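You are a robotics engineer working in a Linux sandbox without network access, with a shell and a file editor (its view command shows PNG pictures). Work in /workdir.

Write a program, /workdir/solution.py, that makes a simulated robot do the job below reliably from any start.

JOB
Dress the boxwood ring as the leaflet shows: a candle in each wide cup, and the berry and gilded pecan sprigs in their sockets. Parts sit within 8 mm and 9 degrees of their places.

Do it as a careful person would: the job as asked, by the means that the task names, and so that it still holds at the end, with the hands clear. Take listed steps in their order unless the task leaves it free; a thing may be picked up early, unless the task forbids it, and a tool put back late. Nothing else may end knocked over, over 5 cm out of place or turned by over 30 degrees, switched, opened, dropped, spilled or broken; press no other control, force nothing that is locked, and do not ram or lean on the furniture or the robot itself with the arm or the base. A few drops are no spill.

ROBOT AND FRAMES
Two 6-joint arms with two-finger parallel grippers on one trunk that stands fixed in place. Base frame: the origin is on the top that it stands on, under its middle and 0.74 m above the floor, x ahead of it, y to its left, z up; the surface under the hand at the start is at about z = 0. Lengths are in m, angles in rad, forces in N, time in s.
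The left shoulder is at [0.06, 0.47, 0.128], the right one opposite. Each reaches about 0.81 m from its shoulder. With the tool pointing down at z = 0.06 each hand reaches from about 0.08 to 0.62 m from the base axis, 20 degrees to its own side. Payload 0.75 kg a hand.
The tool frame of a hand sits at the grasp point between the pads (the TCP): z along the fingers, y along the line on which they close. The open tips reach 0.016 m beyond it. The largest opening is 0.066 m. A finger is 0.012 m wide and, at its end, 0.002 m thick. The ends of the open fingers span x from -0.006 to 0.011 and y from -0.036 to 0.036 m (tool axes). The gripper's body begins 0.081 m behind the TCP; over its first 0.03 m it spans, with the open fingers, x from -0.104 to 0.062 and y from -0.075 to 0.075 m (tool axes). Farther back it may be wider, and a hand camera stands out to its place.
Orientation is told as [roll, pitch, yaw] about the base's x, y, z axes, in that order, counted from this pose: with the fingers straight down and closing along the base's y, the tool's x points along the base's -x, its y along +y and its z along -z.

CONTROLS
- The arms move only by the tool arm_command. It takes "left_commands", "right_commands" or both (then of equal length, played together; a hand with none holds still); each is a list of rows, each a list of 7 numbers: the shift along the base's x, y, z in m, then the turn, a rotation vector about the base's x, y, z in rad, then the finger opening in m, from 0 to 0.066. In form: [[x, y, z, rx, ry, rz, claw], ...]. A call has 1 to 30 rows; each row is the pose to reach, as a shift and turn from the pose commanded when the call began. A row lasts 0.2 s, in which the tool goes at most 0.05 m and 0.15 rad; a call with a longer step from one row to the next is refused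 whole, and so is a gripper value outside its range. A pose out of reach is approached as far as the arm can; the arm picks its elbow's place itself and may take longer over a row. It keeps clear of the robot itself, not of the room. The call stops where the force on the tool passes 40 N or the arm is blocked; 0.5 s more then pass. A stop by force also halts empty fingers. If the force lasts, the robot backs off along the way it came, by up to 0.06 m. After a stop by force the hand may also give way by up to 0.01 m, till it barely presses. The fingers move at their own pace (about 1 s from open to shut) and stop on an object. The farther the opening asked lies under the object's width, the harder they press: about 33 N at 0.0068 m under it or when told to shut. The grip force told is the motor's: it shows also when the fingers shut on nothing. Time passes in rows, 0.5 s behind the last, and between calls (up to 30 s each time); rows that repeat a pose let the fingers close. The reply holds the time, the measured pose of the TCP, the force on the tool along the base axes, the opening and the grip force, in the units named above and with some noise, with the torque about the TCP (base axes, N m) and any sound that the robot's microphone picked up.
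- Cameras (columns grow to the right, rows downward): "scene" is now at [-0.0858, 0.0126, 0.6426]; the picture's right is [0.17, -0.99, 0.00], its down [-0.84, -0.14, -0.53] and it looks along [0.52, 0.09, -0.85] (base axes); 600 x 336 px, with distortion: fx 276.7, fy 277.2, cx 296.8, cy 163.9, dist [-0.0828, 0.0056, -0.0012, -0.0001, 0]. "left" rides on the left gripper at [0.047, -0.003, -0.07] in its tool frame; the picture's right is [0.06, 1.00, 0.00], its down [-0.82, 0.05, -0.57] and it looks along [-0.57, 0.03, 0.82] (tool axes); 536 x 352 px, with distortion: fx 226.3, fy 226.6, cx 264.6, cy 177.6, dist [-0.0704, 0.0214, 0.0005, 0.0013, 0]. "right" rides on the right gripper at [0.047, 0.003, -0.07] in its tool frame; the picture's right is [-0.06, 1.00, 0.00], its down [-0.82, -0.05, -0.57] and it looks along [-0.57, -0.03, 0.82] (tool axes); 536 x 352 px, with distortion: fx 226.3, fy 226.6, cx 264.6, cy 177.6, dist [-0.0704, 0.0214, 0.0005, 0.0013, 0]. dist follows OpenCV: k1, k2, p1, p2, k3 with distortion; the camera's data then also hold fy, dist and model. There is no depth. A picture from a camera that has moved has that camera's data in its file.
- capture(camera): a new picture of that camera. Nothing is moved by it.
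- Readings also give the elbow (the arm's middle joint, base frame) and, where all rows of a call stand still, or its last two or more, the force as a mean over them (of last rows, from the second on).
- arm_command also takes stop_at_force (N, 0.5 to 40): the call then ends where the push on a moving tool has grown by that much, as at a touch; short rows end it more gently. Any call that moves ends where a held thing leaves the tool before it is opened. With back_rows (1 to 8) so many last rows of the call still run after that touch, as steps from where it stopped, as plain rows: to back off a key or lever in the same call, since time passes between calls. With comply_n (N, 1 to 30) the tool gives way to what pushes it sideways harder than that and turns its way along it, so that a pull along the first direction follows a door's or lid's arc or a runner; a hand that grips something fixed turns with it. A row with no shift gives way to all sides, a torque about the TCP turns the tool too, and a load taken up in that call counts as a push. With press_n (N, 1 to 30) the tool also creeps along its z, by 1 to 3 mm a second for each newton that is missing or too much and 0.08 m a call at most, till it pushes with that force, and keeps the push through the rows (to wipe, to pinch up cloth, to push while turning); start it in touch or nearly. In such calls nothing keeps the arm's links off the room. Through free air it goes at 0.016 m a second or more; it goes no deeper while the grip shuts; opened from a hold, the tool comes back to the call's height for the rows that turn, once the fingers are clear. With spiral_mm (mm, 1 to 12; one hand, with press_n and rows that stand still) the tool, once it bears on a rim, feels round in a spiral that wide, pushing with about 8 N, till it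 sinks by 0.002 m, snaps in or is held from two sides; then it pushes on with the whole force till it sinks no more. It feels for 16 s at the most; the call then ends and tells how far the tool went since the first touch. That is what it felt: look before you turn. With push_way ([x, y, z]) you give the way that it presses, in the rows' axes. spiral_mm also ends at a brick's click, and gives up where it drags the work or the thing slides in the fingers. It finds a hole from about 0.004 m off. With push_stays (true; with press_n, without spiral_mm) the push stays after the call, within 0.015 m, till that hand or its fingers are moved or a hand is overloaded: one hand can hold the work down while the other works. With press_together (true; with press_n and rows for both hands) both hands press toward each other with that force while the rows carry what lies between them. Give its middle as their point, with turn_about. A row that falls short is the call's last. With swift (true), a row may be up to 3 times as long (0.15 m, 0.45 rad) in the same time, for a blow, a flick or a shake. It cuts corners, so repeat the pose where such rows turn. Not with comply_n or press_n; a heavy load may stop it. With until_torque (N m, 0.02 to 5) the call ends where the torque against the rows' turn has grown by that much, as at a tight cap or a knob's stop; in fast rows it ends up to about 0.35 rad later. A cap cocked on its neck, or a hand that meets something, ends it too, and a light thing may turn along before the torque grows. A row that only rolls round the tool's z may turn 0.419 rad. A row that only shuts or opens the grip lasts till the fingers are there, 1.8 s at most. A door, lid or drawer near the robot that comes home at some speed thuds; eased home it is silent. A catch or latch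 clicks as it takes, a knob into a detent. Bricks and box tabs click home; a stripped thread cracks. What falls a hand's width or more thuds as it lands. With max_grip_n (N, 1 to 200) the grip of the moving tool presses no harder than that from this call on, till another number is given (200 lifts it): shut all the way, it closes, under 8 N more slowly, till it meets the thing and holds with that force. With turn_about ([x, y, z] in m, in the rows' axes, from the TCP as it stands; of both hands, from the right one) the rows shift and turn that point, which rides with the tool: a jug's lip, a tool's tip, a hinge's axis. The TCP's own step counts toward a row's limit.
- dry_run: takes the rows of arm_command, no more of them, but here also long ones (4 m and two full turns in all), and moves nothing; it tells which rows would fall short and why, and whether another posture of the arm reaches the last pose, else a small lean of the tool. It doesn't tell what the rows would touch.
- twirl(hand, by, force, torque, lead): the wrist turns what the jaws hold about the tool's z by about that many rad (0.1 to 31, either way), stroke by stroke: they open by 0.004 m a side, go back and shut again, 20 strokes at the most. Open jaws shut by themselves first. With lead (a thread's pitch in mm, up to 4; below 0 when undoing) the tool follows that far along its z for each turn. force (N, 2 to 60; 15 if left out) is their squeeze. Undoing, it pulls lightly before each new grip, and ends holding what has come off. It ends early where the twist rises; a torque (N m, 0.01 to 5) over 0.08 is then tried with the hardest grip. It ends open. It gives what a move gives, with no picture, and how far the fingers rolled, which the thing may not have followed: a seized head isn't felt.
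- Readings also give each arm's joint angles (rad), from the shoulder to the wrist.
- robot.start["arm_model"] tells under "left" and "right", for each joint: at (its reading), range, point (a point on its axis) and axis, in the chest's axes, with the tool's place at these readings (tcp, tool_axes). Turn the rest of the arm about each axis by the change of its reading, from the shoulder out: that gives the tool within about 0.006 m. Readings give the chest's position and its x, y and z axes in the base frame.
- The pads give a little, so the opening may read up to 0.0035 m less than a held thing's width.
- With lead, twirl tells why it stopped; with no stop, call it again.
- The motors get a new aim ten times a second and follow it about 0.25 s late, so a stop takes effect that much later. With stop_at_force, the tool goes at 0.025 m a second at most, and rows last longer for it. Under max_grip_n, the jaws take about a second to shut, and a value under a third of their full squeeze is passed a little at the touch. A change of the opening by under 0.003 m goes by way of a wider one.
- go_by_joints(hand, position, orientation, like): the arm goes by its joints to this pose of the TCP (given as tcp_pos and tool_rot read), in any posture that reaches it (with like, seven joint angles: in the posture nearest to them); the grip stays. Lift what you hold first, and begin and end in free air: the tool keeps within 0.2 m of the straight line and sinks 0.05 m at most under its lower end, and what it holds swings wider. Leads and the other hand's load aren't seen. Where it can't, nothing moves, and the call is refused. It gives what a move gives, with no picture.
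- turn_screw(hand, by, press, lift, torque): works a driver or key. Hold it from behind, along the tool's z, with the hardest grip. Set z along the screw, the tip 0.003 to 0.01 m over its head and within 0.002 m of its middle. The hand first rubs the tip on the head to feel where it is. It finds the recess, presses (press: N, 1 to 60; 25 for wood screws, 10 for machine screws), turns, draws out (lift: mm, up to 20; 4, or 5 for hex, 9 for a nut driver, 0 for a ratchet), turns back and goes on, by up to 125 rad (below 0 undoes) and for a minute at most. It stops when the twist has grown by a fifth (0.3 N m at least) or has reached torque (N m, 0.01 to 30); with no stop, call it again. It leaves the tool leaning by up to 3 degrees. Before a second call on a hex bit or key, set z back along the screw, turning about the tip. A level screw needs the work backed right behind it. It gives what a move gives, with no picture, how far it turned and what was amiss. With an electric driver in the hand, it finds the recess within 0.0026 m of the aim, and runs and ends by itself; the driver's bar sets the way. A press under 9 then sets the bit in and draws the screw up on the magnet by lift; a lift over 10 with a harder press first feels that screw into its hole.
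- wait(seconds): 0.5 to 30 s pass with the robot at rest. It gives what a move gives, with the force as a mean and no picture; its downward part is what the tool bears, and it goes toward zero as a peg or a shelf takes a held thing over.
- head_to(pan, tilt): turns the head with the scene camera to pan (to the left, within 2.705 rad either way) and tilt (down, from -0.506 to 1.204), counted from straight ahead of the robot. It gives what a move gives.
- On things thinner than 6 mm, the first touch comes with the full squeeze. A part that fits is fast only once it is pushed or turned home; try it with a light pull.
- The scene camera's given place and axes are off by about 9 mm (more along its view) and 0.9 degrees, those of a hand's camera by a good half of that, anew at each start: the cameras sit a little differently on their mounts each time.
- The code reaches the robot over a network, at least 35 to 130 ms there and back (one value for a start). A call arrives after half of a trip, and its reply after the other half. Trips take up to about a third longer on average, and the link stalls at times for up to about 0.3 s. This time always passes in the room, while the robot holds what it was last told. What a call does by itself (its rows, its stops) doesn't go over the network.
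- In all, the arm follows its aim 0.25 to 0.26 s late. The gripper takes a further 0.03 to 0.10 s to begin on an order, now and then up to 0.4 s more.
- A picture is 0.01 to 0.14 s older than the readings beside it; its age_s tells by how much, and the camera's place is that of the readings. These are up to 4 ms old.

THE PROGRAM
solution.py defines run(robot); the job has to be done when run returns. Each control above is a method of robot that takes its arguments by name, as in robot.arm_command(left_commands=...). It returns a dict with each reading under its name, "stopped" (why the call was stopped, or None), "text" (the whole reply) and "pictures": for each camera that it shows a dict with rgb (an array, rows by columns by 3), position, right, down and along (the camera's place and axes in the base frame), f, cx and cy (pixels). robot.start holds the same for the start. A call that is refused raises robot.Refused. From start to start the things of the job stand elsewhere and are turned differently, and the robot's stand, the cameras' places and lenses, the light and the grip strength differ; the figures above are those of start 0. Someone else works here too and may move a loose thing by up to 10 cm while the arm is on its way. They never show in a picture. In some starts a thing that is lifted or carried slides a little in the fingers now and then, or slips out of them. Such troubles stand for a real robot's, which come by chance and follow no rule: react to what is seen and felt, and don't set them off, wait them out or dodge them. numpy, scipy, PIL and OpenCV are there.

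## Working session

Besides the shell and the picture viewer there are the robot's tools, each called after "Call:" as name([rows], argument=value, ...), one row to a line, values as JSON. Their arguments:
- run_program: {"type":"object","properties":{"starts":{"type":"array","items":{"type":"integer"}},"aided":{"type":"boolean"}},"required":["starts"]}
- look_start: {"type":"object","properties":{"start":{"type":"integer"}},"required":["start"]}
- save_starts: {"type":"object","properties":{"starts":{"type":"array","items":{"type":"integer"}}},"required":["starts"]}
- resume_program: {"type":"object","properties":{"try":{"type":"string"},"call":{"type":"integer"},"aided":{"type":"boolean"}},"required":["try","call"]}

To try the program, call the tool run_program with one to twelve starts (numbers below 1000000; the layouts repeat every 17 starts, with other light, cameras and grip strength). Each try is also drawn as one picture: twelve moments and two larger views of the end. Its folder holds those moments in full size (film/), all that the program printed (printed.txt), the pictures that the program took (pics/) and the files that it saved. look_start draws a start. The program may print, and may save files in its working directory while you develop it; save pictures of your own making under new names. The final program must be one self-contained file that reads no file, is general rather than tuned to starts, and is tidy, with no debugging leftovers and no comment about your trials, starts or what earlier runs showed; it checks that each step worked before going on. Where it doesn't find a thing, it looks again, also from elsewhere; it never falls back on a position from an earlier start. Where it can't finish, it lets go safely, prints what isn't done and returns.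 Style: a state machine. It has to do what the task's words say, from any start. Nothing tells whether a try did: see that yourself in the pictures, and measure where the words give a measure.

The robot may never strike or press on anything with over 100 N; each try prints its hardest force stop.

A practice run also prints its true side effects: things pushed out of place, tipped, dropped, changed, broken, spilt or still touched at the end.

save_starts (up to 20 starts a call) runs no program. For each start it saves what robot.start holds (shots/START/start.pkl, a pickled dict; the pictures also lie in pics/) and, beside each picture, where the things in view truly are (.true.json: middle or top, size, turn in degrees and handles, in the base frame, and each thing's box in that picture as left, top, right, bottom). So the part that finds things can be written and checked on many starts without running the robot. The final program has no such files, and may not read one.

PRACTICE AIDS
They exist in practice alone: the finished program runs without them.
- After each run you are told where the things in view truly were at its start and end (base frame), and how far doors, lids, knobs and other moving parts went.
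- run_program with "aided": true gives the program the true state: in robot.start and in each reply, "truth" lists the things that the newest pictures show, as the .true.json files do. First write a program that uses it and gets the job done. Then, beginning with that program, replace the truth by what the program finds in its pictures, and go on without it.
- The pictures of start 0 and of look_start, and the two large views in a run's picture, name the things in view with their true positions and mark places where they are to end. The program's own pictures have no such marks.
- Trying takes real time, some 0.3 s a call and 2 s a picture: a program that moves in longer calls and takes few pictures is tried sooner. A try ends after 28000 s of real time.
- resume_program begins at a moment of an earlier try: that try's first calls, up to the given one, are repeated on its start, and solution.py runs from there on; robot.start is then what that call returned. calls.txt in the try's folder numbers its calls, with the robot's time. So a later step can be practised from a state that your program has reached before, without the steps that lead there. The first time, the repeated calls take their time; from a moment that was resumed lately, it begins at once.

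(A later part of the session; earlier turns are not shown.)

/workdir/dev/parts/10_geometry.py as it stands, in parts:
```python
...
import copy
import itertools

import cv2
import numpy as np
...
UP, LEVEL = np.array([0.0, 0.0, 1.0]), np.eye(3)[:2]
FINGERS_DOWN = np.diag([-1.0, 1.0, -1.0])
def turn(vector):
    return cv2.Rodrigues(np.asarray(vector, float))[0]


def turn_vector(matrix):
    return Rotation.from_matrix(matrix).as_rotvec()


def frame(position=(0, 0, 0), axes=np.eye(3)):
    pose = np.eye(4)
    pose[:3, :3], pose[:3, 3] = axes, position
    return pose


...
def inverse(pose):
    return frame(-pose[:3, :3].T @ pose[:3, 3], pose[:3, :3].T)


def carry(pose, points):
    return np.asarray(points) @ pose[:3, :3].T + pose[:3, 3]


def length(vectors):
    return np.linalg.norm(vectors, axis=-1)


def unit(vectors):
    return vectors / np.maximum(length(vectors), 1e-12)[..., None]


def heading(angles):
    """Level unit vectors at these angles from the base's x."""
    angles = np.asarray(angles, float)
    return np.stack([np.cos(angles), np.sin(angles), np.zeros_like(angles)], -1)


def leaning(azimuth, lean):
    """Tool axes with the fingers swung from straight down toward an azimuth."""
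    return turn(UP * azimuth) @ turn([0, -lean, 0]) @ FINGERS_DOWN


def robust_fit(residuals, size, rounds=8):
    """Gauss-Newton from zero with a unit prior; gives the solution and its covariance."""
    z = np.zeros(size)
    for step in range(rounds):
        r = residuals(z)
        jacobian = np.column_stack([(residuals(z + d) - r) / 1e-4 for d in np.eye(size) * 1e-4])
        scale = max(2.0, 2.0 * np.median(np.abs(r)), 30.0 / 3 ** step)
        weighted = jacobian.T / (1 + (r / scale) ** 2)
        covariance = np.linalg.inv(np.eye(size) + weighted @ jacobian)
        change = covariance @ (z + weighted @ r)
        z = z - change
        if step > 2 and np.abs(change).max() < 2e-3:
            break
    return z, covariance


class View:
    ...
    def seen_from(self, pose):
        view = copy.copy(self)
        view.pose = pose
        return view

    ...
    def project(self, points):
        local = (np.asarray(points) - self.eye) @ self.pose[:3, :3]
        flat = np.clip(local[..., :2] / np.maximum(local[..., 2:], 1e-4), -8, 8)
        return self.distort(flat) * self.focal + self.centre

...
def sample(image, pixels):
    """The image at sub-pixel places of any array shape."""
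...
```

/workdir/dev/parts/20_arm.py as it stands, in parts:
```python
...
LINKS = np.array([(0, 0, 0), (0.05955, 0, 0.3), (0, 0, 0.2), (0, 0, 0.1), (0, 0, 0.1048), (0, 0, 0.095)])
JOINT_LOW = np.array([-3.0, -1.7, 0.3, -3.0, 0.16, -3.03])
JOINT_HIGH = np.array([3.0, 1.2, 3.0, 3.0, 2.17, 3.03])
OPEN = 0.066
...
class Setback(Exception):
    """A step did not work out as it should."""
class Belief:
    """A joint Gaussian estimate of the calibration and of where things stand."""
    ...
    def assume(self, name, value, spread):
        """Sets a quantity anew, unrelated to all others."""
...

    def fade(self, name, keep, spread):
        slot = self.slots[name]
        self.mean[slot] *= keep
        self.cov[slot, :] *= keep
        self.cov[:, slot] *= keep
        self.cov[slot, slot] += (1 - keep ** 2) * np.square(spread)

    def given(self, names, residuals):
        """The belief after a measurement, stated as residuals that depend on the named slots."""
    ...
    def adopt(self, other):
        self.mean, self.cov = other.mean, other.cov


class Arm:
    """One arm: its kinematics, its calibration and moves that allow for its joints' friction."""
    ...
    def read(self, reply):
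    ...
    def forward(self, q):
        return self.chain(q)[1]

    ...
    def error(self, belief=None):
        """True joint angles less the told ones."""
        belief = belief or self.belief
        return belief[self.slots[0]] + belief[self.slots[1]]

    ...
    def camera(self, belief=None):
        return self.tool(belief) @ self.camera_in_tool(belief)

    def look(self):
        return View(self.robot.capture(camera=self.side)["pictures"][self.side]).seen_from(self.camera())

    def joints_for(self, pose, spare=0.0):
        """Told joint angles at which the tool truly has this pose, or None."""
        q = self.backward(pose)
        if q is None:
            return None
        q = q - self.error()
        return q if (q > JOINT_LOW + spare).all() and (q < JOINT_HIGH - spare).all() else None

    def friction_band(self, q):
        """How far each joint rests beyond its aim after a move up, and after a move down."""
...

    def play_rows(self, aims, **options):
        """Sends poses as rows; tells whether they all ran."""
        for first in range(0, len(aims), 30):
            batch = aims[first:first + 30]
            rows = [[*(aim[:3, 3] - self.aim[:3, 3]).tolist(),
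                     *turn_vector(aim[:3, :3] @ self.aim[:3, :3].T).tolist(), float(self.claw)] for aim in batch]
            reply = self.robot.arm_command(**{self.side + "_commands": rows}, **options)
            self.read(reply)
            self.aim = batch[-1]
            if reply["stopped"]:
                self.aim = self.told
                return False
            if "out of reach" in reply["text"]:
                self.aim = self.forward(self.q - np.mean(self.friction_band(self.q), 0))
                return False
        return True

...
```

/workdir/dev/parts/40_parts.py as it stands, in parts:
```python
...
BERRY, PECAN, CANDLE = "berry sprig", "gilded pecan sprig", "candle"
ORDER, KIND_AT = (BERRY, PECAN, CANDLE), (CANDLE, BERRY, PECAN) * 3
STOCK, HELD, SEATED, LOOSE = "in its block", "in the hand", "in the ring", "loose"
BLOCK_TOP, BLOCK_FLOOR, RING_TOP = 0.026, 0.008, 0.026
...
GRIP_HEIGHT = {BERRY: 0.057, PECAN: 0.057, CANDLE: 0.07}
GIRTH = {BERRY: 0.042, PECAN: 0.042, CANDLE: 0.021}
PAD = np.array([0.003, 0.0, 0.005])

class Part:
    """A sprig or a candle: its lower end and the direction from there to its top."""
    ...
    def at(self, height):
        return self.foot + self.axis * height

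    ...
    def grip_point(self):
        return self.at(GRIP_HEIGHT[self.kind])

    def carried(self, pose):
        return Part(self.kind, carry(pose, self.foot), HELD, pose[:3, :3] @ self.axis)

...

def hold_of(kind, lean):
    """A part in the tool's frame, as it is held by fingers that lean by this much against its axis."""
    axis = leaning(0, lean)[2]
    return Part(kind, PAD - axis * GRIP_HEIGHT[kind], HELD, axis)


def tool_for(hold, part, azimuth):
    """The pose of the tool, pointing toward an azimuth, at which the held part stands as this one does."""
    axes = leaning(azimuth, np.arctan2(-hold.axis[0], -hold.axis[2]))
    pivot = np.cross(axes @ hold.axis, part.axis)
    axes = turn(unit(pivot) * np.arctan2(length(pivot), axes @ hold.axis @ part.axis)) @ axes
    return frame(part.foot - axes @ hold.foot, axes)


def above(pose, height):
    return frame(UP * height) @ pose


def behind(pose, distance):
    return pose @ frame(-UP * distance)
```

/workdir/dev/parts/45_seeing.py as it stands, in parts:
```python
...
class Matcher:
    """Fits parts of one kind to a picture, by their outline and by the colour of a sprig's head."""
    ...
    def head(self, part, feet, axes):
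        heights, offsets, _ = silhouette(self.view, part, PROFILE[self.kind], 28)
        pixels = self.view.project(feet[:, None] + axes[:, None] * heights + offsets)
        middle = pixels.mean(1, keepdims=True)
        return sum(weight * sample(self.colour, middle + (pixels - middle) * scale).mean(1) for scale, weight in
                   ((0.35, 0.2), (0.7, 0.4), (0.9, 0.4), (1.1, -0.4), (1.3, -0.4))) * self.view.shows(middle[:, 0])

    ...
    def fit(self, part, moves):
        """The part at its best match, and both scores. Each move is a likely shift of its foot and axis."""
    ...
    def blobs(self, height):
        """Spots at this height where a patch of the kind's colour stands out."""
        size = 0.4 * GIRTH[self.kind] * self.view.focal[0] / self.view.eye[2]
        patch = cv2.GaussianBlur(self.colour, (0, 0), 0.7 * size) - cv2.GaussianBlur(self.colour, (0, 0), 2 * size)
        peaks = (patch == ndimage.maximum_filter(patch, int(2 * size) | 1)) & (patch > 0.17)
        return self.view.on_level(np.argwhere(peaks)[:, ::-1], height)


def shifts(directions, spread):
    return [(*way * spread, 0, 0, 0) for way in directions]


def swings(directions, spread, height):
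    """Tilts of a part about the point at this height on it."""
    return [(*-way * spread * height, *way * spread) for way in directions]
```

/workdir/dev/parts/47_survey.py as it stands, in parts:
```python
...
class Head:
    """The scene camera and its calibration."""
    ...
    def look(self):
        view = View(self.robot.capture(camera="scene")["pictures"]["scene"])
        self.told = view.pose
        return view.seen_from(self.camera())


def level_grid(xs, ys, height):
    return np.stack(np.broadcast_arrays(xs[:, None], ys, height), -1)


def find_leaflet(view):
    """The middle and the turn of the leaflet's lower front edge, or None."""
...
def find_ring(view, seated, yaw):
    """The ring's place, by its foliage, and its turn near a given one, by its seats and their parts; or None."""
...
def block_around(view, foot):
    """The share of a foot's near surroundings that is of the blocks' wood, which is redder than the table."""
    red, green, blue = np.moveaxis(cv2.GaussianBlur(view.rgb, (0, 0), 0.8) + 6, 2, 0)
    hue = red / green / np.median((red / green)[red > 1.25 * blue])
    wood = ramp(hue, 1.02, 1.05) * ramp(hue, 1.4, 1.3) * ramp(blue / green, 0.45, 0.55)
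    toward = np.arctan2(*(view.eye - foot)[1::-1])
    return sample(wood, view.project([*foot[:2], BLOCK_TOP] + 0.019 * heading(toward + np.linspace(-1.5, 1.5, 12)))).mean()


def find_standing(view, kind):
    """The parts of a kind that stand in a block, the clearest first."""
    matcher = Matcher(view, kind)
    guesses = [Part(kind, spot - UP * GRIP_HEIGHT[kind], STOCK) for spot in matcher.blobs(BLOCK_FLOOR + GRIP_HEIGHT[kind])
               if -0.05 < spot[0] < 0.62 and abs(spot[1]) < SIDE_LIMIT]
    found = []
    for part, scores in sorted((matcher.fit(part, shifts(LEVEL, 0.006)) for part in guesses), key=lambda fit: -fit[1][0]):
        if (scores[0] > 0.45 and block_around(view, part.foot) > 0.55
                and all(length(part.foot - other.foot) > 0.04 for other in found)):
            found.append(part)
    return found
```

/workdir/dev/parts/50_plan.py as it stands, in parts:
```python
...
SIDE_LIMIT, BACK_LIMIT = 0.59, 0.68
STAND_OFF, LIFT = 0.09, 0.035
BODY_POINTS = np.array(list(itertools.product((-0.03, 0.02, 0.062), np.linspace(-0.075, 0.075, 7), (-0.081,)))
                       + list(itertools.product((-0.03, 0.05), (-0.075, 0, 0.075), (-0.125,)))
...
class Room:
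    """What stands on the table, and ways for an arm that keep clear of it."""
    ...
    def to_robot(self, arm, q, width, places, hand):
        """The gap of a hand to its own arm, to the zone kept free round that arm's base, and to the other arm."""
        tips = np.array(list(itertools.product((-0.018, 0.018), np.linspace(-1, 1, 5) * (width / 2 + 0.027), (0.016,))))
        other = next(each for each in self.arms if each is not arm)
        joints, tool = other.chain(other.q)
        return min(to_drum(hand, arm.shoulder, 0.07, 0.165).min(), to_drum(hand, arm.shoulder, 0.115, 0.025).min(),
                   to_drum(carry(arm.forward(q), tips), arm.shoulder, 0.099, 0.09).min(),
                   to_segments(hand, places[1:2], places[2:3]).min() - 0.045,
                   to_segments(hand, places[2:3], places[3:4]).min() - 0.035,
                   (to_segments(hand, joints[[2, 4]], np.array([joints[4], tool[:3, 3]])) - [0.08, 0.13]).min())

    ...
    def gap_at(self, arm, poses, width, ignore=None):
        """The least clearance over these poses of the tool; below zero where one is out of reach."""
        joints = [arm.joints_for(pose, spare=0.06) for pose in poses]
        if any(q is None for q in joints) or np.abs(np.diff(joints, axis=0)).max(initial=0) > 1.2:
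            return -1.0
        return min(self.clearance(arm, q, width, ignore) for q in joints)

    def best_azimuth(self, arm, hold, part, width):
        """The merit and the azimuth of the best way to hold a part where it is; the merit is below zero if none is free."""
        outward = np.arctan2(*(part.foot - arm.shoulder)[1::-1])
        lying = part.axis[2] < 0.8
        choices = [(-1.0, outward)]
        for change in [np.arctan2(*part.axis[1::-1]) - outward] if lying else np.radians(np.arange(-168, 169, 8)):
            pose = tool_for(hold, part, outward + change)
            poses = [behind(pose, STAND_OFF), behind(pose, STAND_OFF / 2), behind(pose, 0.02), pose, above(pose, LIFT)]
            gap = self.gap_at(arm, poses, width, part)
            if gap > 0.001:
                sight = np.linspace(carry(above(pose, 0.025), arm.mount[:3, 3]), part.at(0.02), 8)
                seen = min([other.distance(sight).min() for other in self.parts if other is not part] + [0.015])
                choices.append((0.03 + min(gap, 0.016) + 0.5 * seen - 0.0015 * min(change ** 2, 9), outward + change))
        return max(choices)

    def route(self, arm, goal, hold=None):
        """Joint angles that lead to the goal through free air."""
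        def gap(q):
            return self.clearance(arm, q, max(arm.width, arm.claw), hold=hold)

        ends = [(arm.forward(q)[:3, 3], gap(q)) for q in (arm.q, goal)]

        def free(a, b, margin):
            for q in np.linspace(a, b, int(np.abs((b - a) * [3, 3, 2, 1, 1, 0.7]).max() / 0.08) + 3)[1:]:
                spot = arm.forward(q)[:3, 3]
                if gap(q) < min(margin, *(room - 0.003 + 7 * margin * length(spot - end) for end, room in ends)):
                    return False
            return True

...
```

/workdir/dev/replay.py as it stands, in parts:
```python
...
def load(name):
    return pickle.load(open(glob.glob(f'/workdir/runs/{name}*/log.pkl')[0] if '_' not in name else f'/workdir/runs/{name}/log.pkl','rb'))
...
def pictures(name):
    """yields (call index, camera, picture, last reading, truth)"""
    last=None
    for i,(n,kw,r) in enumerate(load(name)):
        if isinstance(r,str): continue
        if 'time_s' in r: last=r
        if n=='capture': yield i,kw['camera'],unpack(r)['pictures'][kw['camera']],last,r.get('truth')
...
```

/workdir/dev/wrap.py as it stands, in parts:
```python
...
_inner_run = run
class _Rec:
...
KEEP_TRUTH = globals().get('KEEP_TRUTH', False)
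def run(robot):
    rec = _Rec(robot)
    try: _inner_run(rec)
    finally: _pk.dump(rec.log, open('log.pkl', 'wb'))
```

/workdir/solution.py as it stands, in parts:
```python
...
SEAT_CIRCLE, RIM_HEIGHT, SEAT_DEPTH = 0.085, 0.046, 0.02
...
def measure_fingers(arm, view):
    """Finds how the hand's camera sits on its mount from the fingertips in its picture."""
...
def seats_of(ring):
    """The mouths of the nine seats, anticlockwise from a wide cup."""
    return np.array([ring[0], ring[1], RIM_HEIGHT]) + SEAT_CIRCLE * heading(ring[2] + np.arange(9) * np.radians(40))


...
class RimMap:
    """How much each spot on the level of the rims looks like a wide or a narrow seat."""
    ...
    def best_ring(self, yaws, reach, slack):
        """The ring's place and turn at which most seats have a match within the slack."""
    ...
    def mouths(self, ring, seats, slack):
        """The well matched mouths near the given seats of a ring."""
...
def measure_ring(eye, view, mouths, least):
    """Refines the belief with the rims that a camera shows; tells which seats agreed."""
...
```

```bash
cd /workdir/dev; cp -r parts parts_v0; python - <<'EOF'
def sub(f,a,b):
    s=open('parts/'+f).read(); assert s.count(a)==1,(f,a,s.count(a)); open('parts/'+f,'w').write(s.replace(a,b))
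sub('10_geometry.py','import itertools\n','import itertools\nimport re\n')
s=open('parts/20_arm.py').read()
a=s.index('    def play_rows'); 
s=s[:a]+'''    def rows_for(self, aims):
        return {self.side + "_commands": [
            [*(aim[:3, 3] - self.aim[:3, 3]).tolist(), *turn_vector(aim[:3, :3] @ self.aim[:3, :3].T).tolist(),
             self.claw] for aim in aims]}

    def play_rows(self, aims, **options):
        for first in range(0, len(aims), 30):
            batch = aims[first:first + 30]
            reply = self.robot.arm_command(**self.rows_for(batch), **options)
            self.read(reply)
            self.aim = batch[-1]
            if reply["stopped"]:
                self.aim = self.told
                raise Setback(f"the {self.side} arm stopped: {reply['stopped']}")
            if "out of reach" in reply["text"] and length(self.told[:3, 3] - self.aim[:3, 3]) > 0.002:
                self.aim = self.forward(self.q - np.mean(self.friction_band(self.q), 0))
                return

    def leeway(self, start, end):
        """How far the controller would let the tool go on toward the arm's base, after a way between two poses."""
        inward = (self.shoulder - end[:3, 3]) * [1, 1, 0]
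        if length(inward) > 0.2:
            return 0.02
        aims = [self.forward(q) for q in np.linspace(self.q, self.joints_for(start), 8)]
        aims.append(frame(0.02 * unit(inward)) @ self.forward(self.joints_for(end)))
        short = re.search(r"\\(row (\\d+):.*?short by ([\\d.]+) m", self.robot.dry_run(**self.rows_for(aims))["text"])
        if not short:
            return 0.02
        return 0.02 - float(short[2]) if int(short[1]) == len(aims) else -0.005

    def follow(self, path, stride=0.04, **options):
        """Goes through joint angles, each joint's aim led by its friction; tells which way each went last."""
        last, aims = self.q, [self.aim]
        for q in path:
            way = np.where(np.abs(q - last) > 0.001, np.sign(q - last), 0)
            start, end = self.forward(last), self.forward(q)
            count = max(length(end[:3, 3] - start[:3, 3]) / stride, np.abs(q - last).max() / (3.5 * stride))
            for between in np.linspace(last, q, int(count) + 2)[1:]:
                low, high = self.friction_band(between) + self.lag
                aim = self.forward(between - (low + high) / 2 - way * (low - high) / 2)
                aims += poses_between(aims[-1], aim, 0.045, 0.14)
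            last = q
        self.play_rows(aims[1:], **options)
        return way

    def glide(self, pose, stride=0.015, **options):
        """Moves the tool along the straight way to a pose."""
        path = [self.joints_for(step) for step in poses_between(self.tool(), pose, 0.02, 0.1)]
        if path[-1] is None:
            raise Setback(f"a pose is beyond the {self.side} arm's reach")
        return self.follow([q for q in path if q is not None], stride, **options)

    def miss(self, pose, point=(0, 0, 0)):
        """How far a point of the tool is from where this pose has it."""
        return carry(self.tool(), point) - carry(pose, point)

    def settle(self, pose, point=(0, 0, 0), tolerance=0.001):
        """Repeats the move to a pose, learning the joints' lag, till a point of the tool is near enough."""
        for _ in range(6):
            if length(self.miss(pose, point)) < tolerance:
                break
            goal = self.joints_for(pose)
            way = self.glide(pose)
            self.lag += (way == [[1], [-1]]) * 0.25 * np.clip(self.q - goal, -0.006, 0.006)
            self.lag = np.clip(self.lag, -0.02, 0.02)

    def reset_aim(self):
        """Gives the controller an absolute aim, from which the relative rows count again."""
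        aim, angles = self.told, Rotation.from_matrix(self.told[:3, :3] @ FINGERS_DOWN).as_euler("xyz")
        self.read(self.robot.go_by_joints(hand=self.side, position=aim[:3, 3].tolist(), orientation=angles.tolist(),
                                          like=np.insert(self.q, 2, 0).tolist()))
        self.aim = aim

    def grip(self, width):
        self.claw = float(width)
        self.play_rows([self.aim] * 2)

'''
s=s.replace('3.0, 0.16, -3.03])','3.0, 0.16, -3.04])').replace('2.17, 3.03])','2.17, 3.04])')
open('parts/20_arm.py','w').write(s)
sub('10_geometry.py','def robust_fit','''def poses_between(start, end, stride, angle):
    """Even steps along the straight way to a pose, none of them longer than the stride or the angle."""
    shift, spin = end[:3, 3] - start[:3, 3], turn_vector(end[:3, :3] @ start[:3, :3].T)
    shares = np.linspace(0, 1, int(max(length(shift) / stride, length(spin) / angle)) + 2)[1:]
    return [frame(start[:3, 3] + shift * share, turn(spin * share) @ start[:3, :3]) for share in shares]


def robust_fit''')
sub('40_parts.py','''def hold_of(kind, lean):''','''def hold_of(kind, lean, higher):''')
sub('40_parts.py','PAD - axis * GRIP_HEIGHT[kind], HELD','PAD - axis * (GRIP_HEIGHT[kind] + higher), HELD')
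sub('40_parts.py','PAD = np.array','''GRIPS = {kind: [(0.52, 0), (0.64, 0), (0.42, 0), (0.76, 0), (0.58, 0)] for kind in ORDER}
GRIPS[CANDLE] += [(0.64, 0.018), (0.76, 0.018)]
PAD = np.array''')
sub('47_survey.py','''        return view.seen_from(self.camera())
''','''        return view.seen_from(self.camera())

    def align(self, view, seen, true):
        """Refines the calibration with a point that a view showed in one place and that truly is in another."""
        pixel = view.project(seen)
        self.belief.adopt(self.belief.given(
            self.slots, lambda belief: (view.seen_from(self.camera(belief)).project(true) - pixel) / 1.5)[0])
''')
sub('50_plan.py','STAND_OFF, LIFT = 0.09, 0.035','STAND_OFF, LIFT, HOVER = 0.09, 0.035, 0.05')
sub('50_plan.py','arm.shoulder, 0.099, 0.09)','arm.shoulder, 0.075, 0.09)')
sub('50_plan.py','spare=0.06','spare=0.04')
s=open('parts/50_plan.py').read()
a=s.index('    def best_azimuth'); b=s.index('    def route')
s=s[:a]+'''    def best_azimuth(self, arm, hold, part, width):
        """The merit and the azimuth of the best way to hold a part where it is; the merit is -1 if none is free."""
        outward, rise = bearing(part.foot - arm.shoulder), HOVER if part.place == SEATED else LIFT
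        changes = [bearing(part.axis) - outward] if part.axis[2] < 0.8 else AZIMUTHS
        choices = []
        for change in changes:
            pose = tool_for(hold, part, outward + change)
            poses = [behind(pose, STAND_OFF), behind(pose, STAND_OFF / 2), behind(pose, 0.02), pose, above(pose, rise)]
            gap = self.gap_at(arm, poses, width, part)
            if gap > 0.001:
                sight = np.linspace(carry(above(pose, 0.025), arm.mount[:3, 3]), part.at(0.02), 8)
                seen = min([other.distance(sight).min() for other in self.parts if other is not part] + [0.015])
                choices.append((0.03 + min(gap, 0.016) + 0.5 * seen - 0.0015 * min(change ** 2, 9), outward + change))
        best = (-1.0, outward)
        for merit, azimuth in sorted(choices, reverse=True):
            if merit > best[0]:
                pose = tool_for(hold, part, azimuth)
                best = max(best, (merit + 3 * min(arm.leeway(behind(pose, STAND_OFF), pose) - 0.007, 0), azimuth))
        return best

'''+s[b:]
s=s.replace('BODY_POINTS = ','AZIMUTHS = np.radians([*range(-168, -144, 4), *range(-144, 144, 8), *range(144, 169, 4)])\nBODY_POINTS = ',1)
open('parts/50_plan.py','w').write(s)
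sub('10_geometry.py','def leaning','''def bearing(vector):
    return np.arctan2(vector[1], vector[0])


def leaning''')
sub('47_survey.py','''    toward = np.arctan2(*(view.eye - foot)[1::-1])
    return sample(wood, view.project([*foot[:2], BLOCK_TOP] + 0.019 * heading(toward + np.linspace(-1.5, 1.5, 12)))).mean()
''','''    spokes = heading(bearing(view.eye - foot) + np.linspace(-1.5, 1.5, 12))
    return sample(wood, view.project([*foot[:2], BLOCK_TOP] + 0.019 * spokes)).mean()
''')
sub('47_survey.py','''    guesses = [Part(kind, spot - UP * GRIP_HEIGHT[kind], STOCK) for spot in matcher.blobs(BLOCK_FLOOR + GRIP_HEIGHT[kind])
               if -0.05 < spot[0] < 0.62 and abs(spot[1]) < SIDE_LIMIT]
    found = []
    for part, scores in sorted((matcher.fit(part, shifts(LEVEL, 0.006)) for part in guesses), key=lambda fit: -fit[1][0]):
''','''    fits = [matcher.fit(Part(kind, [x, y, BLOCK_FLOOR], STOCK), shifts(LEVEL, 0.006))
            for x, y, _ in matcher.blobs(BLOCK_FLOOR + GRIP_HEIGHT[kind]) if -0.05 < x < 0.62 and abs(y) < SIDE_LIMIT]
    found = []
    for part, scores in sorted(fits, key=lambda fit: -fit[1][0]):
''')
s=open('parts/45_seeing.py').read()
s+='''
def slides(part, eye):
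    """How a held part may lie otherwise than thought: tilted about either end, and nearer to the eye or farther."""
    top = part.at(0.09 if part.kind == CANDLE else GRIP_HEIGHT[part.kind])
    height = length(top - part.foot)
    side = unit(np.cross(part.axis, part.foot - eye))
    across = [np.cross(side, part.axis), side]
    low, high = part.foot - eye, top - eye
    high = high * np.clip((low @ part.axis) / (high @ part.axis), 0.5, 2.5)
    return swings(across, 0.06, height) + swings(across, 0.04, 0) + [(*0.02 * low, *0.02 * (high - low) / height)]

'''
open('parts/45_seeing.py','w').write(s)
EOF
cat > parts/60_job.py <<'EOF'

# ---------------------------------------------------------------- the job

HEAD_POSES = [(0.0, 1.05), (0.45, 1.05), (-0.45, 1.05), (0.0, 0.8), (0.0, 1.2)]
RING_VIEWS = [(1.1, 0.3, 0.3), (0.0, 0.1, 0.25), (0.5, 0.35, 0.22), (1.0, 0.55, 0.24), (1.6, 0.1, 0.24),
              (2.2, 0.3, 0.25)]
PICK_ROOM, RELEASE_ROOM = 0.014, 0.01
MOST_SETBACKS = 14


class Job:
    """The state machine: each state is a method that gives the next state, or None at the end."""

    def __init__(self, robot):
        self.robot, self.belief = robot, Belief()
        self.arms = [Arm(robot, side, self.belief) for side in ("right", "left")]
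        self.head, self.room = Head(robot, self.belief), Room(self.belief, self.arms)
        self.seated, self.uncalibrated = {}, []
        self.arm, self.part, self.seat, self.hold = self.arms[0], None, None, None
        self.pick_azimuth = self.place_azimuth = 0.0
        self.holding = False
        self.setbacks = self.vain_looks = self.misses = 0

    def run(self):
        state = self.prepare
        while state:
            try:
                state = state()
            except (Setback, self.robot.Refused) as trouble:
                print(f"{state.__name__}: {trouble}")
                self.setbacks += 1
                state = self.recover if self.setbacks < MOST_SETBACKS else self.give_up
        for kind in ORDER:
            if self.empty_seats(kind):
                print(f"Not done: {len(self.empty_seats(kind))} of 3 seats lack their {kind}.")

    # ---- states

    def prepare(self):
        """Clears the head's view and measures each hand's camera against its fingers."""
        self.look_from_head()
        for self.arm in self.arms:
            self.park()
            any(measure_fingers(self.arm, self.arm.look()) for _ in range(2))
        return self.survey

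    def survey(self):
        """Finds the ring and the parts that are still to be set."""
        view = self.look_from_head()
        known = self.belief["ring"] if "ring" in self.belief.slots else None
        ring = find_ring(view, self.seated, 0.0 if known is None else known[2])
        if ring is None:
            self.vain_looks += 1
            raise Setback("the ring is not in view")
        if known is None or length(ring[:2] - known[:2]) > 0.025 or abs(ring[2] - known[2]) > 0.25:
            self.belief.assume("ring", ring, [0.012, 0.012, 0.07])
            self.uncalibrated = list(self.arms) if known is None else self.uncalibrated or [self.arm]
        elif not self.uncalibrated and not self.seated:
            self.head.align(view, [*ring[:2], 0.015], [*known[:2], 0.015])
            view = view.seen_from(self.head.camera())
        self.take_stock(view)
        if self.uncalibrated:
            return self.calibrate
        return self.carry_over if self.holding else self.choose

    def calibrate(self):
        """Measures the ring and the errors of the arms' joints, by looking at the seats from several sides."""
        while self.uncalibrated:
            arm = self.arm = self.uncalibrated[-1]
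            good = 0
            for azimuth, lean, distance in RING_VIEWS:
                pose = (frame([*self.belief["ring"][:2], 0.04], leaning(azimuth * arm.sign, lean))
                        @ frame(distance * np.array([0.26, 0, -0.966]) - arm.mount[:3, 3]))
                if self.room.gap_at(arm, [pose], arm.claw) > 0.02:
                    self.travel(pose)
                    good += bool(self.track_ring(arm.look(), 0.07, int(np.clip(6 - len(self.seated), 1, 4))))
            if good < 2:
                raise Setback(f"the {arm.side} hand's camera does not find the seats")
            self.uncalibrated.pop()
            self.park()
        return self.survey

    def choose(self):
        """Chooses the next seat in the leaflet's order, and a part and an arm for it."""
        kind = next((kind for kind in ORDER if self.empty_seats(kind)), None)
        if kind is None:
            return None
        parts = [part for part in self.room.parts if part.kind == kind and part not in self.seated.values()]
        if not parts:
            self.vain_looks += 1
            raise Setback(f"no {kind} is in view")
        self.vain_looks = 0
        self.arm = min(self.arms, key=lambda arm: length(parts[0].foot - arm.shoulder))
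        self.arm.grip(GIRTH[kind] + PICK_ROOM)
        self.seat = max(self.empty_seats(kind), key=lambda seat: length(self.place_in(seat).foot - self.arm.shoulder))
        self.plan_pick(parts)
        return self.inspect

    def inspect(self):
        """Looks at the part from close by, and settles how to take it."""
        self.travel(behind(self.pick_pose(), STAND_OFF))
        self.sight_part(0.008)
        self.plan_pick([self.part])
        return self.approach

    def approach(self):
        self.travel(behind(self.pick_pose(), STAND_OFF))
        self.sight_part(0.004)
        self.arm.settle(behind(self.pick_pose(), STAND_OFF / 2), tolerance=0.003)
        self.sight_part(0.003)
        self.arm.settle(self.pick_pose(), tolerance=0.002)
        self.sight_part(0.002)
        self.arm.settle(self.pick_pose())
        if length(self.arm.miss(self.pick_pose())) > 0.006:
            raise Setback(f"the fingers do not get round the {self.part.kind}")
        return self.grasp

    def grasp(self):
        arm, part = self.arm, self.part
        hold = part.carried(inverse(arm.tool()))
        arm.grip(0)
        if not -0.005 < arm.width - GIRTH[part.kind] < 0.003:
            raise Setback(f"the fingers did not shut on the {part.kind}")
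        self.hold = hold.carried(frame([0, -hold.grip_point[1], 0]))
        self.holding, self.misses = True, 0
        self.room.parts.remove(part)
        arm.glide(above(arm.tool(), LIFT), 0.008)
        self.sight_hold(arm.look())
        return self.carry_over

    def carry_over(self):
        merit, azimuth = self.room.best_azimuth(self.arm, self.hold, self.place_in(self.seat),
                                                GIRTH[self.part.kind] + RELEASE_ROOM)
        if merit > -1:
            self.place_azimuth = azimuth
        self.travel(self.place_pose(HOVER))
        return self.line_up

    def line_up(self):
        """Brings the part's lower end just over the mouth of its seat, seeing both in the same pictures."""
        arm = self.arm
        self.belief.loosen("ring", [0.0007, 0.0007, 0.007])
        for height, reach in ((HOVER, 0.025), (SEAT_DEPTH + 0.014, 0.008)):
            arm.settle(self.place_pose(height), self.hold.foot, 0.003)
            view = arm.look()
            self.sight_hold(view)
            if not self.track_ring(view, reach, 1) and height == HOVER:
                self.belief.loosen("ring", [0.012, 0.012, 0.07])
                self.uncalibrated = [arm]
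                raise Setback("the seat is not where it was")
        arm.settle(self.place_pose(SEAT_DEPTH + 0.004), self.hold.foot)
        return self.insert

    def insert(self):
        arm = self.arm
        for height in (0.011, -0.002):
            arm.glide(self.place_pose(height), 0.004)
            self.check_hold()
            note('ins', height, arm.miss(self.place_pose(height), self.hold.foot) * 1e3, arm.force)
            arm.look()  # DEV
            if arm.miss(self.place_pose(height), self.hold.foot)[2] > 0.0055:
                self.misses += 1
                arm.glide(above(arm.tool(), 0.02))
                if self.misses % 4 == 0:
                    raise Setback(f"the {self.part.kind} does not go into its seat")
                return self.line_up
        return self.release

    def release(self):
        arm, placed = self.arm, self.place_in(self.seat)
        arm.grip(GIRTH[placed.kind] + RELEASE_ROOM)
        self.holding = False
        self.seated[self.seat] = placed
        self.room.parts.append(placed)
        self.back_off()
        return self.verify

    def verify(self):
        placed = self.seated[self.seat]
        found, scores = Matcher(self.arm.look(), placed.kind).fit(placed, swings(LEVEL, 0.05, 0) + shifts([UP], 0.002))
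        note('ver', self.seat, (found.grip_point - placed.grip_point) * 1e3, scores)
        if scores[0] < 0.4 or length(found.grip_point - placed.grip_point) > 0.008:
            del self.seated[self.seat]
            raise Setback(f"the {placed.kind} does not stand in its seat")
        self.park()
        return self.survey

    def recover(self):
        """Takes the hand out of the way, with what it still holds."""
        self.holding = self.holding and self.has_part()
        if not self.holding and self.arm.claw == 0:
            self.arm.grip(GIRTH[self.part.kind] + PICK_ROOM)
        self.back_off()
        self.park()
        return self.survey

    def give_up(self):
        """Puts a held part back where it came from, and clears the hand."""
        for step in (self.put_back, lambda: self.arm.grip(OPEN), self.back_off, self.park):
            try:
                step()
            except (Setback, self.robot.Refused) as trouble:
                print(f"give_up: {trouble}")
            self.holding = False

    # ---- seeing

    def look_from_head(self):
        pan, tilt = HEAD_POSES[self.vain_looks % len(HEAD_POSES)]
        self.robot.head_to(pan=pan, tilt=tilt)
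        view = self.head.look()
        leaflet = find_leaflet(view)
        if leaflet is not None:
            self.room.leaflet = leaflet
        return view

    def take_stock(self, view):
        """Renews the list of parts; one that is missing from the view is taken to be where it was."""
        parts = list(self.seated.values())
        for kind in ORDER:
            count = len(self.empty_seats(kind)) - (self.holding and self.part.kind == kind)
            found = find_standing(view, kind) if count else []
            hidden = [part for part in self.room.parts if part.kind == kind and part.place == STOCK
                      and all(length(part.foot - other.foot) > 0.04 for other in found)]
            parts += (found + hidden)[:count]
            note('stock', kind[0], len(found), count)
        self.room.parts = parts
        self.room.block_spots += [part.foot for part in parts if part.place == STOCK
                                  and all(length(part.foot - spot) > 0.03 for spot in self.room.block_spots)]

    def track_ring(self, view, reach, least):
        """Refines the ring's place and the arm's calibration; tells which seats were seen."""
        ring, slack = self.belief["ring"], 0.0025 + reach / 20
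        rims = RimMap(view, ring, reach)
        seen = rims.best_ring(ring[2] + np.linspace(-4, 4, 9) * reach, reach, slack)
        agreed = measure_ring(self.arm, view, rims.mouths(seen, range(9), slack + 0.002), least)
        note('ring', agreed, (seen - ring) * [1e3, 1e3, 57], self.belief['ring'] * [1e3, 1e3, 57.3])
        return agreed

    def sight_part(self, spread):
        """Measures where the chosen part stands; its neighbours in the block move with it."""
        part = self.part
        found, scores = Matcher(self.arm.look(), part.kind).fit(part, shifts(LEVEL, spread) + shifts([UP], 0.001))
        shift = found.foot - part.foot
        note('part', shift * 1e3, scores, found.foot * 1e3)
        if scores[0] < 0.42:
            self.room.parts.remove(part)
            raise Setback(f"the {part.kind} is not where it was")
        for other in [each for each in self.room.parts if each.place == STOCK and length(each.foot - part.foot) < 0.17]:
            other.foot = other.foot + shift

    def sight_hold(self, view):
        """Measures how the part lies in the fingers."""
        self.check_hold()
        tool = self.arm.tool()
        part, matcher = self.hold.carried(tool), Matcher(view, self.hold.kind)
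        before = matcher.scores(part, part.foot[None], part.axis[None])[:, 0]
        found, scores = matcher.fit(part, slides(part, view.eye))
        note('hold', (found.foot - part.foot) * 1e3, np.degrees(found.axis[:2]), before, scores)
        if scores[0] > 0.47 and scores.mean() > before.mean() + 0.04:
            self.hold = found.carried(inverse(tool))

    def has_part(self):
        return self.arm.width > 0.6 * GIRTH[self.part.kind]

    def check_hold(self):
        if not self.has_part():
            raise Setback(f"the {self.part.kind} has slipped out")

    # ---- planning and moving

    def empty_seats(self, kind):
        return [seat for seat in range(9) if KIND_AT[seat] == kind and seat not in self.seated]

    def place_in(self, seat):
        return Part(KIND_AT[seat], seats_of(self.belief["ring"])[seat] - UP * SEAT_DEPTH, SEATED)

    def pick_pose(self):
        return tool_for(self.hold, self.part, self.pick_azimuth)

    def place_pose(self, height):
        return above(tool_for(self.hold, self.place_in(self.seat), self.place_azimuth), height)

    def plan_pick(self, parts):
        """Finds the part and the grip that leave the most room, both where it is and at its seat."""
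        kind, plans = parts[0].kind, []
        for lean, higher in GRIPS[kind]:
            hold = hold_of(kind, lean, higher)
            place = self.room.best_azimuth(self.arm, hold, self.place_in(self.seat), GIRTH[kind] + RELEASE_ROOM)
            for part in parts if place[0] > -1 else []:
                pick = self.room.best_azimuth(self.arm, hold, part, GIRTH[kind] + PICK_ROOM)
                merit = min(pick[0], place[0]) - 0.02 * abs(lean - 0.52) - 0.3 * higher
                if pick[0] > -1:
                    plans.append((merit, part, hold, pick[1], place[1]))
            if any(plan[0] > 0.04 for plan in plans):
                break
        if not plans:
            raise Setback(f"there is no free way to take a {kind}")
        _, self.part, self.hold, self.pick_azimuth, self.place_azimuth = max(plans, key=lambda plan: plan[0])
        note('plan', self.seat, _ * 1e3, np.arctan2(-self.hold.axis[0], -self.hold.axis[2]), length(self.hold.foot - PAD) * 1e3, np.degrees([self.pick_azimuth, self.place_azimuth]))

    def travel(self, pose):
        goal = self.arm.joints_for(pose)
        if goal is None:
            raise Setback(f"a pose is beyond the {self.arm.side} arm's reach")
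        self.arm.follow(self.room.route(self.arm, goal, self.hold if self.holding else None))
        if length(self.arm.miss(pose)) > 0.02:
            raise Setback(f"the {self.arm.side} arm did not arrive")

    def back_off(self):
        """Leaves the things on the table: upward with a part, else backward along the fingers."""
        tool = self.arm.tool()
        if tool[2, 3] < 0.12:
            poses = [above(tool, distance / 2) if self.holding else behind(tool, distance)
                     for distance in STAND_OFF * np.array([1, 0.75, 0.5, 0.25])]
            self.arm.glide(next((pose for pose in poses if self.arm.joints_for(pose) is not None), tool))

    def park(self):
        self.travel(frame([0.37, -0.44 * self.arm.sign, 0.25], leaning(0, 0.2)))
        self.arm.reset_aim()


def run(robot):
    Job(robot).run()
EOF
cat >> parts/20_arm.py <<'EOF'
EOF
python - <<'EOF'
def sub(f,a,b):
    s=open(f).read(); assert s.count(a)==1,(f,a,s.count(a)); open(f,'w').write(s.replace(a,b))
sub('parts/20_arm.py','''    def fade(self''','''    def loosen(self, name, spread):
        self.cov[self.slots[name], self.slots[name]] += np.square(spread)

    def fade(self''')
s=open('wrap.py').read()
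s=s[:s.index("def run(robot):")]+'''_notes = []; _rec = [None]; _print = print
def note(*a): _notes.append((len(_rec[0].log) - 1,) + a)
def print(*a): note('PRINT', *a); _print(len(_rec[0].log) - 1, *a)
_init = Job.__init__
def _keep(s, r): _init(s, r); _rec.append(s)
Job.__init__ = _keep
_look = Arm.look
def _l(s):
    v = _look(s); j = _rec[-1]; d = lambda p: p and (p.kind, p.foot.copy(), p.place, p.axis.copy())
    note('_look', s.side, v.pose, s.tool(), d(j.hold), d(j.part), j.seat, j.holding, j.belief['ring'] if 'ring' in j.belief.slots else None, [d(p) for p in j.room.parts], s.error()); return v
Arm.look = _l
_hlook = Head.look
def _hl(s):
    v = _hlook(s); note('_head', v.pose); return v
Head.look = _hl
def run(robot):
    rec = _rec[0] = _Rec(robot)
    try: _inner_run(rec)
    finally:
        _pk.dump(rec.log, open('log.pkl', 'wb')); _pk.dump(_notes, open('notes.pkl', 'wb'))
'''
open('wrap2.py','w').write(s)
EOF
cat > build.sh <<'EOF'
#!/bin/bash
cd /workdir/dev
if [ "$1" = final ]; then cat parts/*.py | grep -v -E '^\s*note\(|# DEV$' > ../solution.py; else cat parts/*.py $2 wrap2.py > ../solution.py; fi
python -m py_compile ../solution.py && wc -l ../solution.py
EOF
cat > notes.py <<'EOF'
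import sys,pickle,glob,numpy as np
def fmt(x):
    if isinstance(x,np.ndarray): return '['+' '.join(f'{v:.2f}' if abs(x).max()<1.3 else f'{v:.1f}' for v in x.ravel())+']'
    if isinstance(x,float): return f'{x:.3g}'
    return str(x)
def notes(run): return pickle.load(open(f'/workdir/runs/{run}/notes.pkl','rb'))
if __name__=='__main__':
    lo,hi=(int(sys.argv[2]),int(sys.argv[3])) if len(sys.argv)>3 else (0,1e9)
    for n in notes(sys.argv[1]):
        if n[1][0]!='_' and lo<=n[0]<=hi and (len(sys.argv)<5 or n[1] in sys.argv[4]): print(*map(fmt,n))
EOF
chmod +x build.sh; ./build.sh dev
```

```text
1349 ../solution.py
```

Call:
run_program(starts=[0,10,6], aided=true)

```text
start 0: the program crashed; ended at 803 s after 611 calls; force stops 0; side effects: ring candle is still touched; picture: runs/015_start0/film.png
truly, at the start (base frame, m): boxwood ring middle [0.256, 0.002, 0.023], turned -95.0 degrees; berry sprig middle [0.264, -0.256, 0.046], turned -64.0 degrees; berry sprig middle [0.297, -0.322, 0.046], turned -64.0 degrees; berry sprig middle [0.33, -0.388, 0.046], turned -64.0 degrees; gilded pecan sprig middle [0.331, -0.223, 0.046], turned -64.0 degrees; gilded pecan sprig middle [0.364, -0.289, 0.046], turned -64.0 degrees; gilded pecan sprig middle [0.397, -0.355, 0.046], turned -64.0 degrees; short candle middle [0.296, 0.322, 0.055], turned -68.0 degrees; short candle middle [0.322, 0.259, 0.055], turned -68.0 degrees; short candle middle [0.348, 0.197, 0.055], turned -68.0 degrees; candle ring leaflet middle [0.546, 0.084, 0.133], turned -88.0 degrees; sprig block middle [0.33, -0.305, 0.013], turned -64.0 degrees; candle block middle [0.322, 0.259, 0.013], turned -68.0 degrees
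truly, at the end (base frame, m): boxwood ring middle [0.256, 0.002, 0.023], turned -95.0 degrees; berry sprig middle [0.262, -0.084, 0.064], turned -47.0 degrees; berry sprig middle [0.18, 0.041, 0.064], turned 2.0 degrees; berry sprig middle [0.326, 0.051, 0.064], turned -25.0 degrees; gilded pecan sprig middle [0.281, 0.086, 0.064], turned -76.0 degrees; gilded pecan sprig middle [0.174, -0.017, 0.064], turned -19.0 degrees; gilded pecan sprig middle [0.315, -0.058, 0.064], turned 73.0 degrees; short candle middle [0.207, -0.067, 0.073], turned -86.0 degrees; short candle middle [0.342, -0.006, 0.073], turned -48.0 degrees; short candle middle [0.222, 0.078, 0.122], turned -51.0 degrees; candle block middle [0.321, 0.26, 0.013], turned -67.0 degrees; sprig block middle [0.331, -0.306, 0.013], turned -64.0 degrees; candle ring leaflet middle [0.546, 0.084, 0.133], turned -88.0 degrees
323 line_up: the seat is not where it was
345 line_up: the seat is not where it was
367 line_up: the seat is not where it was
389 line_up: the seat is not where it was
412 line_up: the seat is not where it was
434 line_up: the seat is not where it was
456 line_up: the seat is not where it was
478 line_up: the seat is not where it was
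500 line_up: the seat is not where it was
522 line_up: the seat is not where it was
545 line_up: the seat is not where it was
567 line_up: the seat is not where it was
589 line_up: the seat is not where it was
611 line_up: the seat is not where it was
Traceback (most recent call last):
  File "solution.py", line 1347, in run
    try: _inner_run(rec)
         ~~~~~~~~~~^^^^^
  File "solution.py", line 1305, in run
    Job(robot).run()
    ~~~~~~~~~~~~~~^^
  File "solution.py", line 1009, in run
    state = state()
  File "solution.py", line 1180, in give_up
    for step in (self.put_back, lambda: self.arm.grip(OPEN), self.back_off, self.park):
                 ^^^^^^^^^^^^^
AttributeError: 'Job' object has no attribute 'put_back'

start 10: the program crashed; ended at 798 s after 682 calls; force stops 0; side effects: ring candle is still touched; ring candle does not stay where it was left; picture: runs/015_start10/film.png
truly, at the start (base frame, m): boxwood ring middle [0.195, 0.009, 0.023], turned -91.0 degrees; berry sprig middle [0.112, -0.204, 0.046], turned -87.0 degrees; berry sprig middle [0.116, -0.278, 0.046], turned -87.0 degrees; berry sprig middle [0.12, -0.352, 0.046], turned -87.0 degrees; gilded pecan sprig middle [0.186, -0.2, 0.046], turned -87.0 degrees; gilded pecan sprig middle [0.19, -0.274, 0.046], turned -87.0 degrees; gilded pecan sprig middle [0.194, -0.348, 0.046], turned -87.0 degrees; short candle middle [0.132, 0.365, 0.055], turned -81.0 degrees; short candle middle [0.143, 0.298, 0.055], turned -81.0 degrees; short candle middle [0.154, 0.231, 0.055], turned -81.0 degrees; candle ring leaflet middle [0.461, -0.065, 0.133], turned -84.0 degrees; sprig block middle [0.153, -0.276, 0.013], turned -87.0 degrees; candle block middle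 [0.143, 0.298, 0.013], turned -81.0 degrees
truly, at the end (base frame, m): boxwood ring middle [0.195, 0.009, 0.023], turned -91.0 degrees; berry sprig middle [0.113, 0.04, 0.064], turned 103.0 degrees; berry sprig middle [0.211, -0.075, 0.064], turned 78.0 degrees; gilded pecan sprig middle [0.214, 0.092, 0.064], turned -148.0 degrees; gilded pecan sprig middle [0.117, -0.017, 0.064], turned -81.0 degrees; gilded pecan sprig middle [0.261, -0.044, 0.064], turned -169.0 degrees; short candle middle [0.132, 0.367, 0.055], turned -81.0 degrees; short candle middle [0.152, -0.065, 0.124], turned 143.0 degrees; sprig block middle [0.151, -0.279, 0.013], turned -87.0 degrees; candle ring leaflet middle [0.461, -0.065, 0.133], turned -84.0 degrees; candle block middle [0.143, 0.3, 0.013], turned -81.0 degrees
401 line_up: the seat is not where it was
423 line_up: the seat is not where it was
445 line_up: the seat is not where it was
467 line_up: the seat is not where it was
489 line_up: the seat is not where it was
511 line_up: the seat is not where it was
533 line_up: the seat is not where it was
555 line_up: the seat is not where it was
577 line_up: the seat is not where it was
599 line_up: the seat is not where it was
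616 calibrate: the left arm stopped: stopped in row 5 (left hand): the held thing left the tool; the commanded pose is now the measured one
638 line_up: the seat is not where it was
660 line_up: the seat is not where it was
682 line_up: the seat is not where it was
Traceback (most recent call last):
  File "solution.py", line 1347, in run
    try: _inner_run(rec)
         ~~~~~~~~~~^^^^^
  File "solution.py", line 1305, in run
    Job(robot).run()
    ~~~~~~~~~~~~~~^^
  File "solution.py", line 1009, in run
    state = state()
  File "solution.py", line 1180, in give_up
    for step in (self.put_back, lambda: self.arm.grip(OPEN), self.back_off, self.park):
                 ^^^^^^^^^^^^^
AttributeError: 'Job' object has no attribute 'put_back'

start 6: the program crashed; ended at 810 s after 567 calls; force stops 0; side effects: ring candle is still touched; ring candle does not stay where it was left; picture: runs/015_start6/film.png
truly, at the start (base frame, m): boxwood ring middle [0.27, 0.007, 0.023], turned -77.0 degrees; berry sprig middle [0.216, -0.238, 0.046], turned -98.0 degrees; berry sprig middle [0.206, -0.312, 0.046], turned -98.0 degrees; berry sprig middle [0.196, -0.385, 0.046], turned -98.0 degrees; gilded pecan sprig middle [0.289, -0.248, 0.046], turned -98.0 degrees; gilded pecan sprig middle [0.279, -0.322, 0.046], turned -98.0 degrees; gilded pecan sprig middle [0.269, -0.395, 0.046], turned -98.0 degrees; short candle middle [0.122, 0.353, 0.055], turned -61.0 degrees; short candle middle [0.154, 0.293, 0.055], turned -61.0 degrees; short candle middle [0.187, 0.233, 0.055], turned -61.0 degrees; sprig block middle [0.242, -0.317, 0.013], turned -98.0 degrees; candle block middle [0.154, 0.293, 0.013], turned -61.0 degrees
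truly, at the end (base frame, m): boxwood ring middle [0.27, 0.007, 0.023], turned -77.0 degrees; berry sprig middle [0.32, 0.076, 0.064], turned -91.0 degrees; berry sprig middle [0.186, 0.018, 0.064], turned -14.0 degrees; berry sprig middle [0.305, -0.07, 0.064], turned 154.0 degrees; gilded pecan sprig middle [0.348, -0.031, 0.064], turned -93.0 degrees; gilded pecan sprig middle [0.265, 0.091, 0.064], turned -146.0 degrees; gilded pecan sprig middle [0.201, -0.037, 0.064], turned -60.0 degrees; short candle middle [0.121, 0.353, 0.055], turned -61.0 degrees; short candle middle [0.246, -0.074, 0.122], turned -167.0 degrees; short candle middle [0.39, 0.199, 0.011], turned 38.0 degrees; sprig block middle [0.242, -0.317, 0.013], turned -98.0 degrees; candle ring leaflet middle [0.558, -0.046, 0.133], turned -96.0 degrees; candle block middle [0.154, 0.293, 0.013], turned -61.0 degrees
284 line_up: the seat is not where it was
306 line_up: the seat is not where it was
328 line_up: the seat is not where it was
350 line_up: the seat is not where it was
372 line_up: the seat is not where it was
394 line_up: the seat is not where it was
416 line_up: the seat is not where it was
438 line_up: the seat is not where it was
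460 line_up: the seat is not where it was
482 line_up: the seat is not where it was
504 line_up: the seat is not where it was
509 calibrate: the left arm stopped: stopped in row 8 (left hand): the held thing left the tool; the commanded pose is now the measured one
545 line_up: the seat is not where it was
567 line_up: the seat is not where it was
Traceback (most recent call last):
  File "solution.py", line 1347, in run
    try: _inner_run(rec)
         ~~~~~~~~~~^^^^^
  File "solution.py", line 1305, in run
    Job(robot).run()
    ~~~~~~~~~~~~~~^^
  File "solution.py", line 1009, in run
    state = state()
  File "solution.py", line 1180, in give_up
    for step in (self.put_back, lambda: self.arm.grip(OPEN), self.back_off, self.park):
                 ^^^^^^^^^^^^^
AttributeError: 'Job' object has no attribute 'put_back'
```

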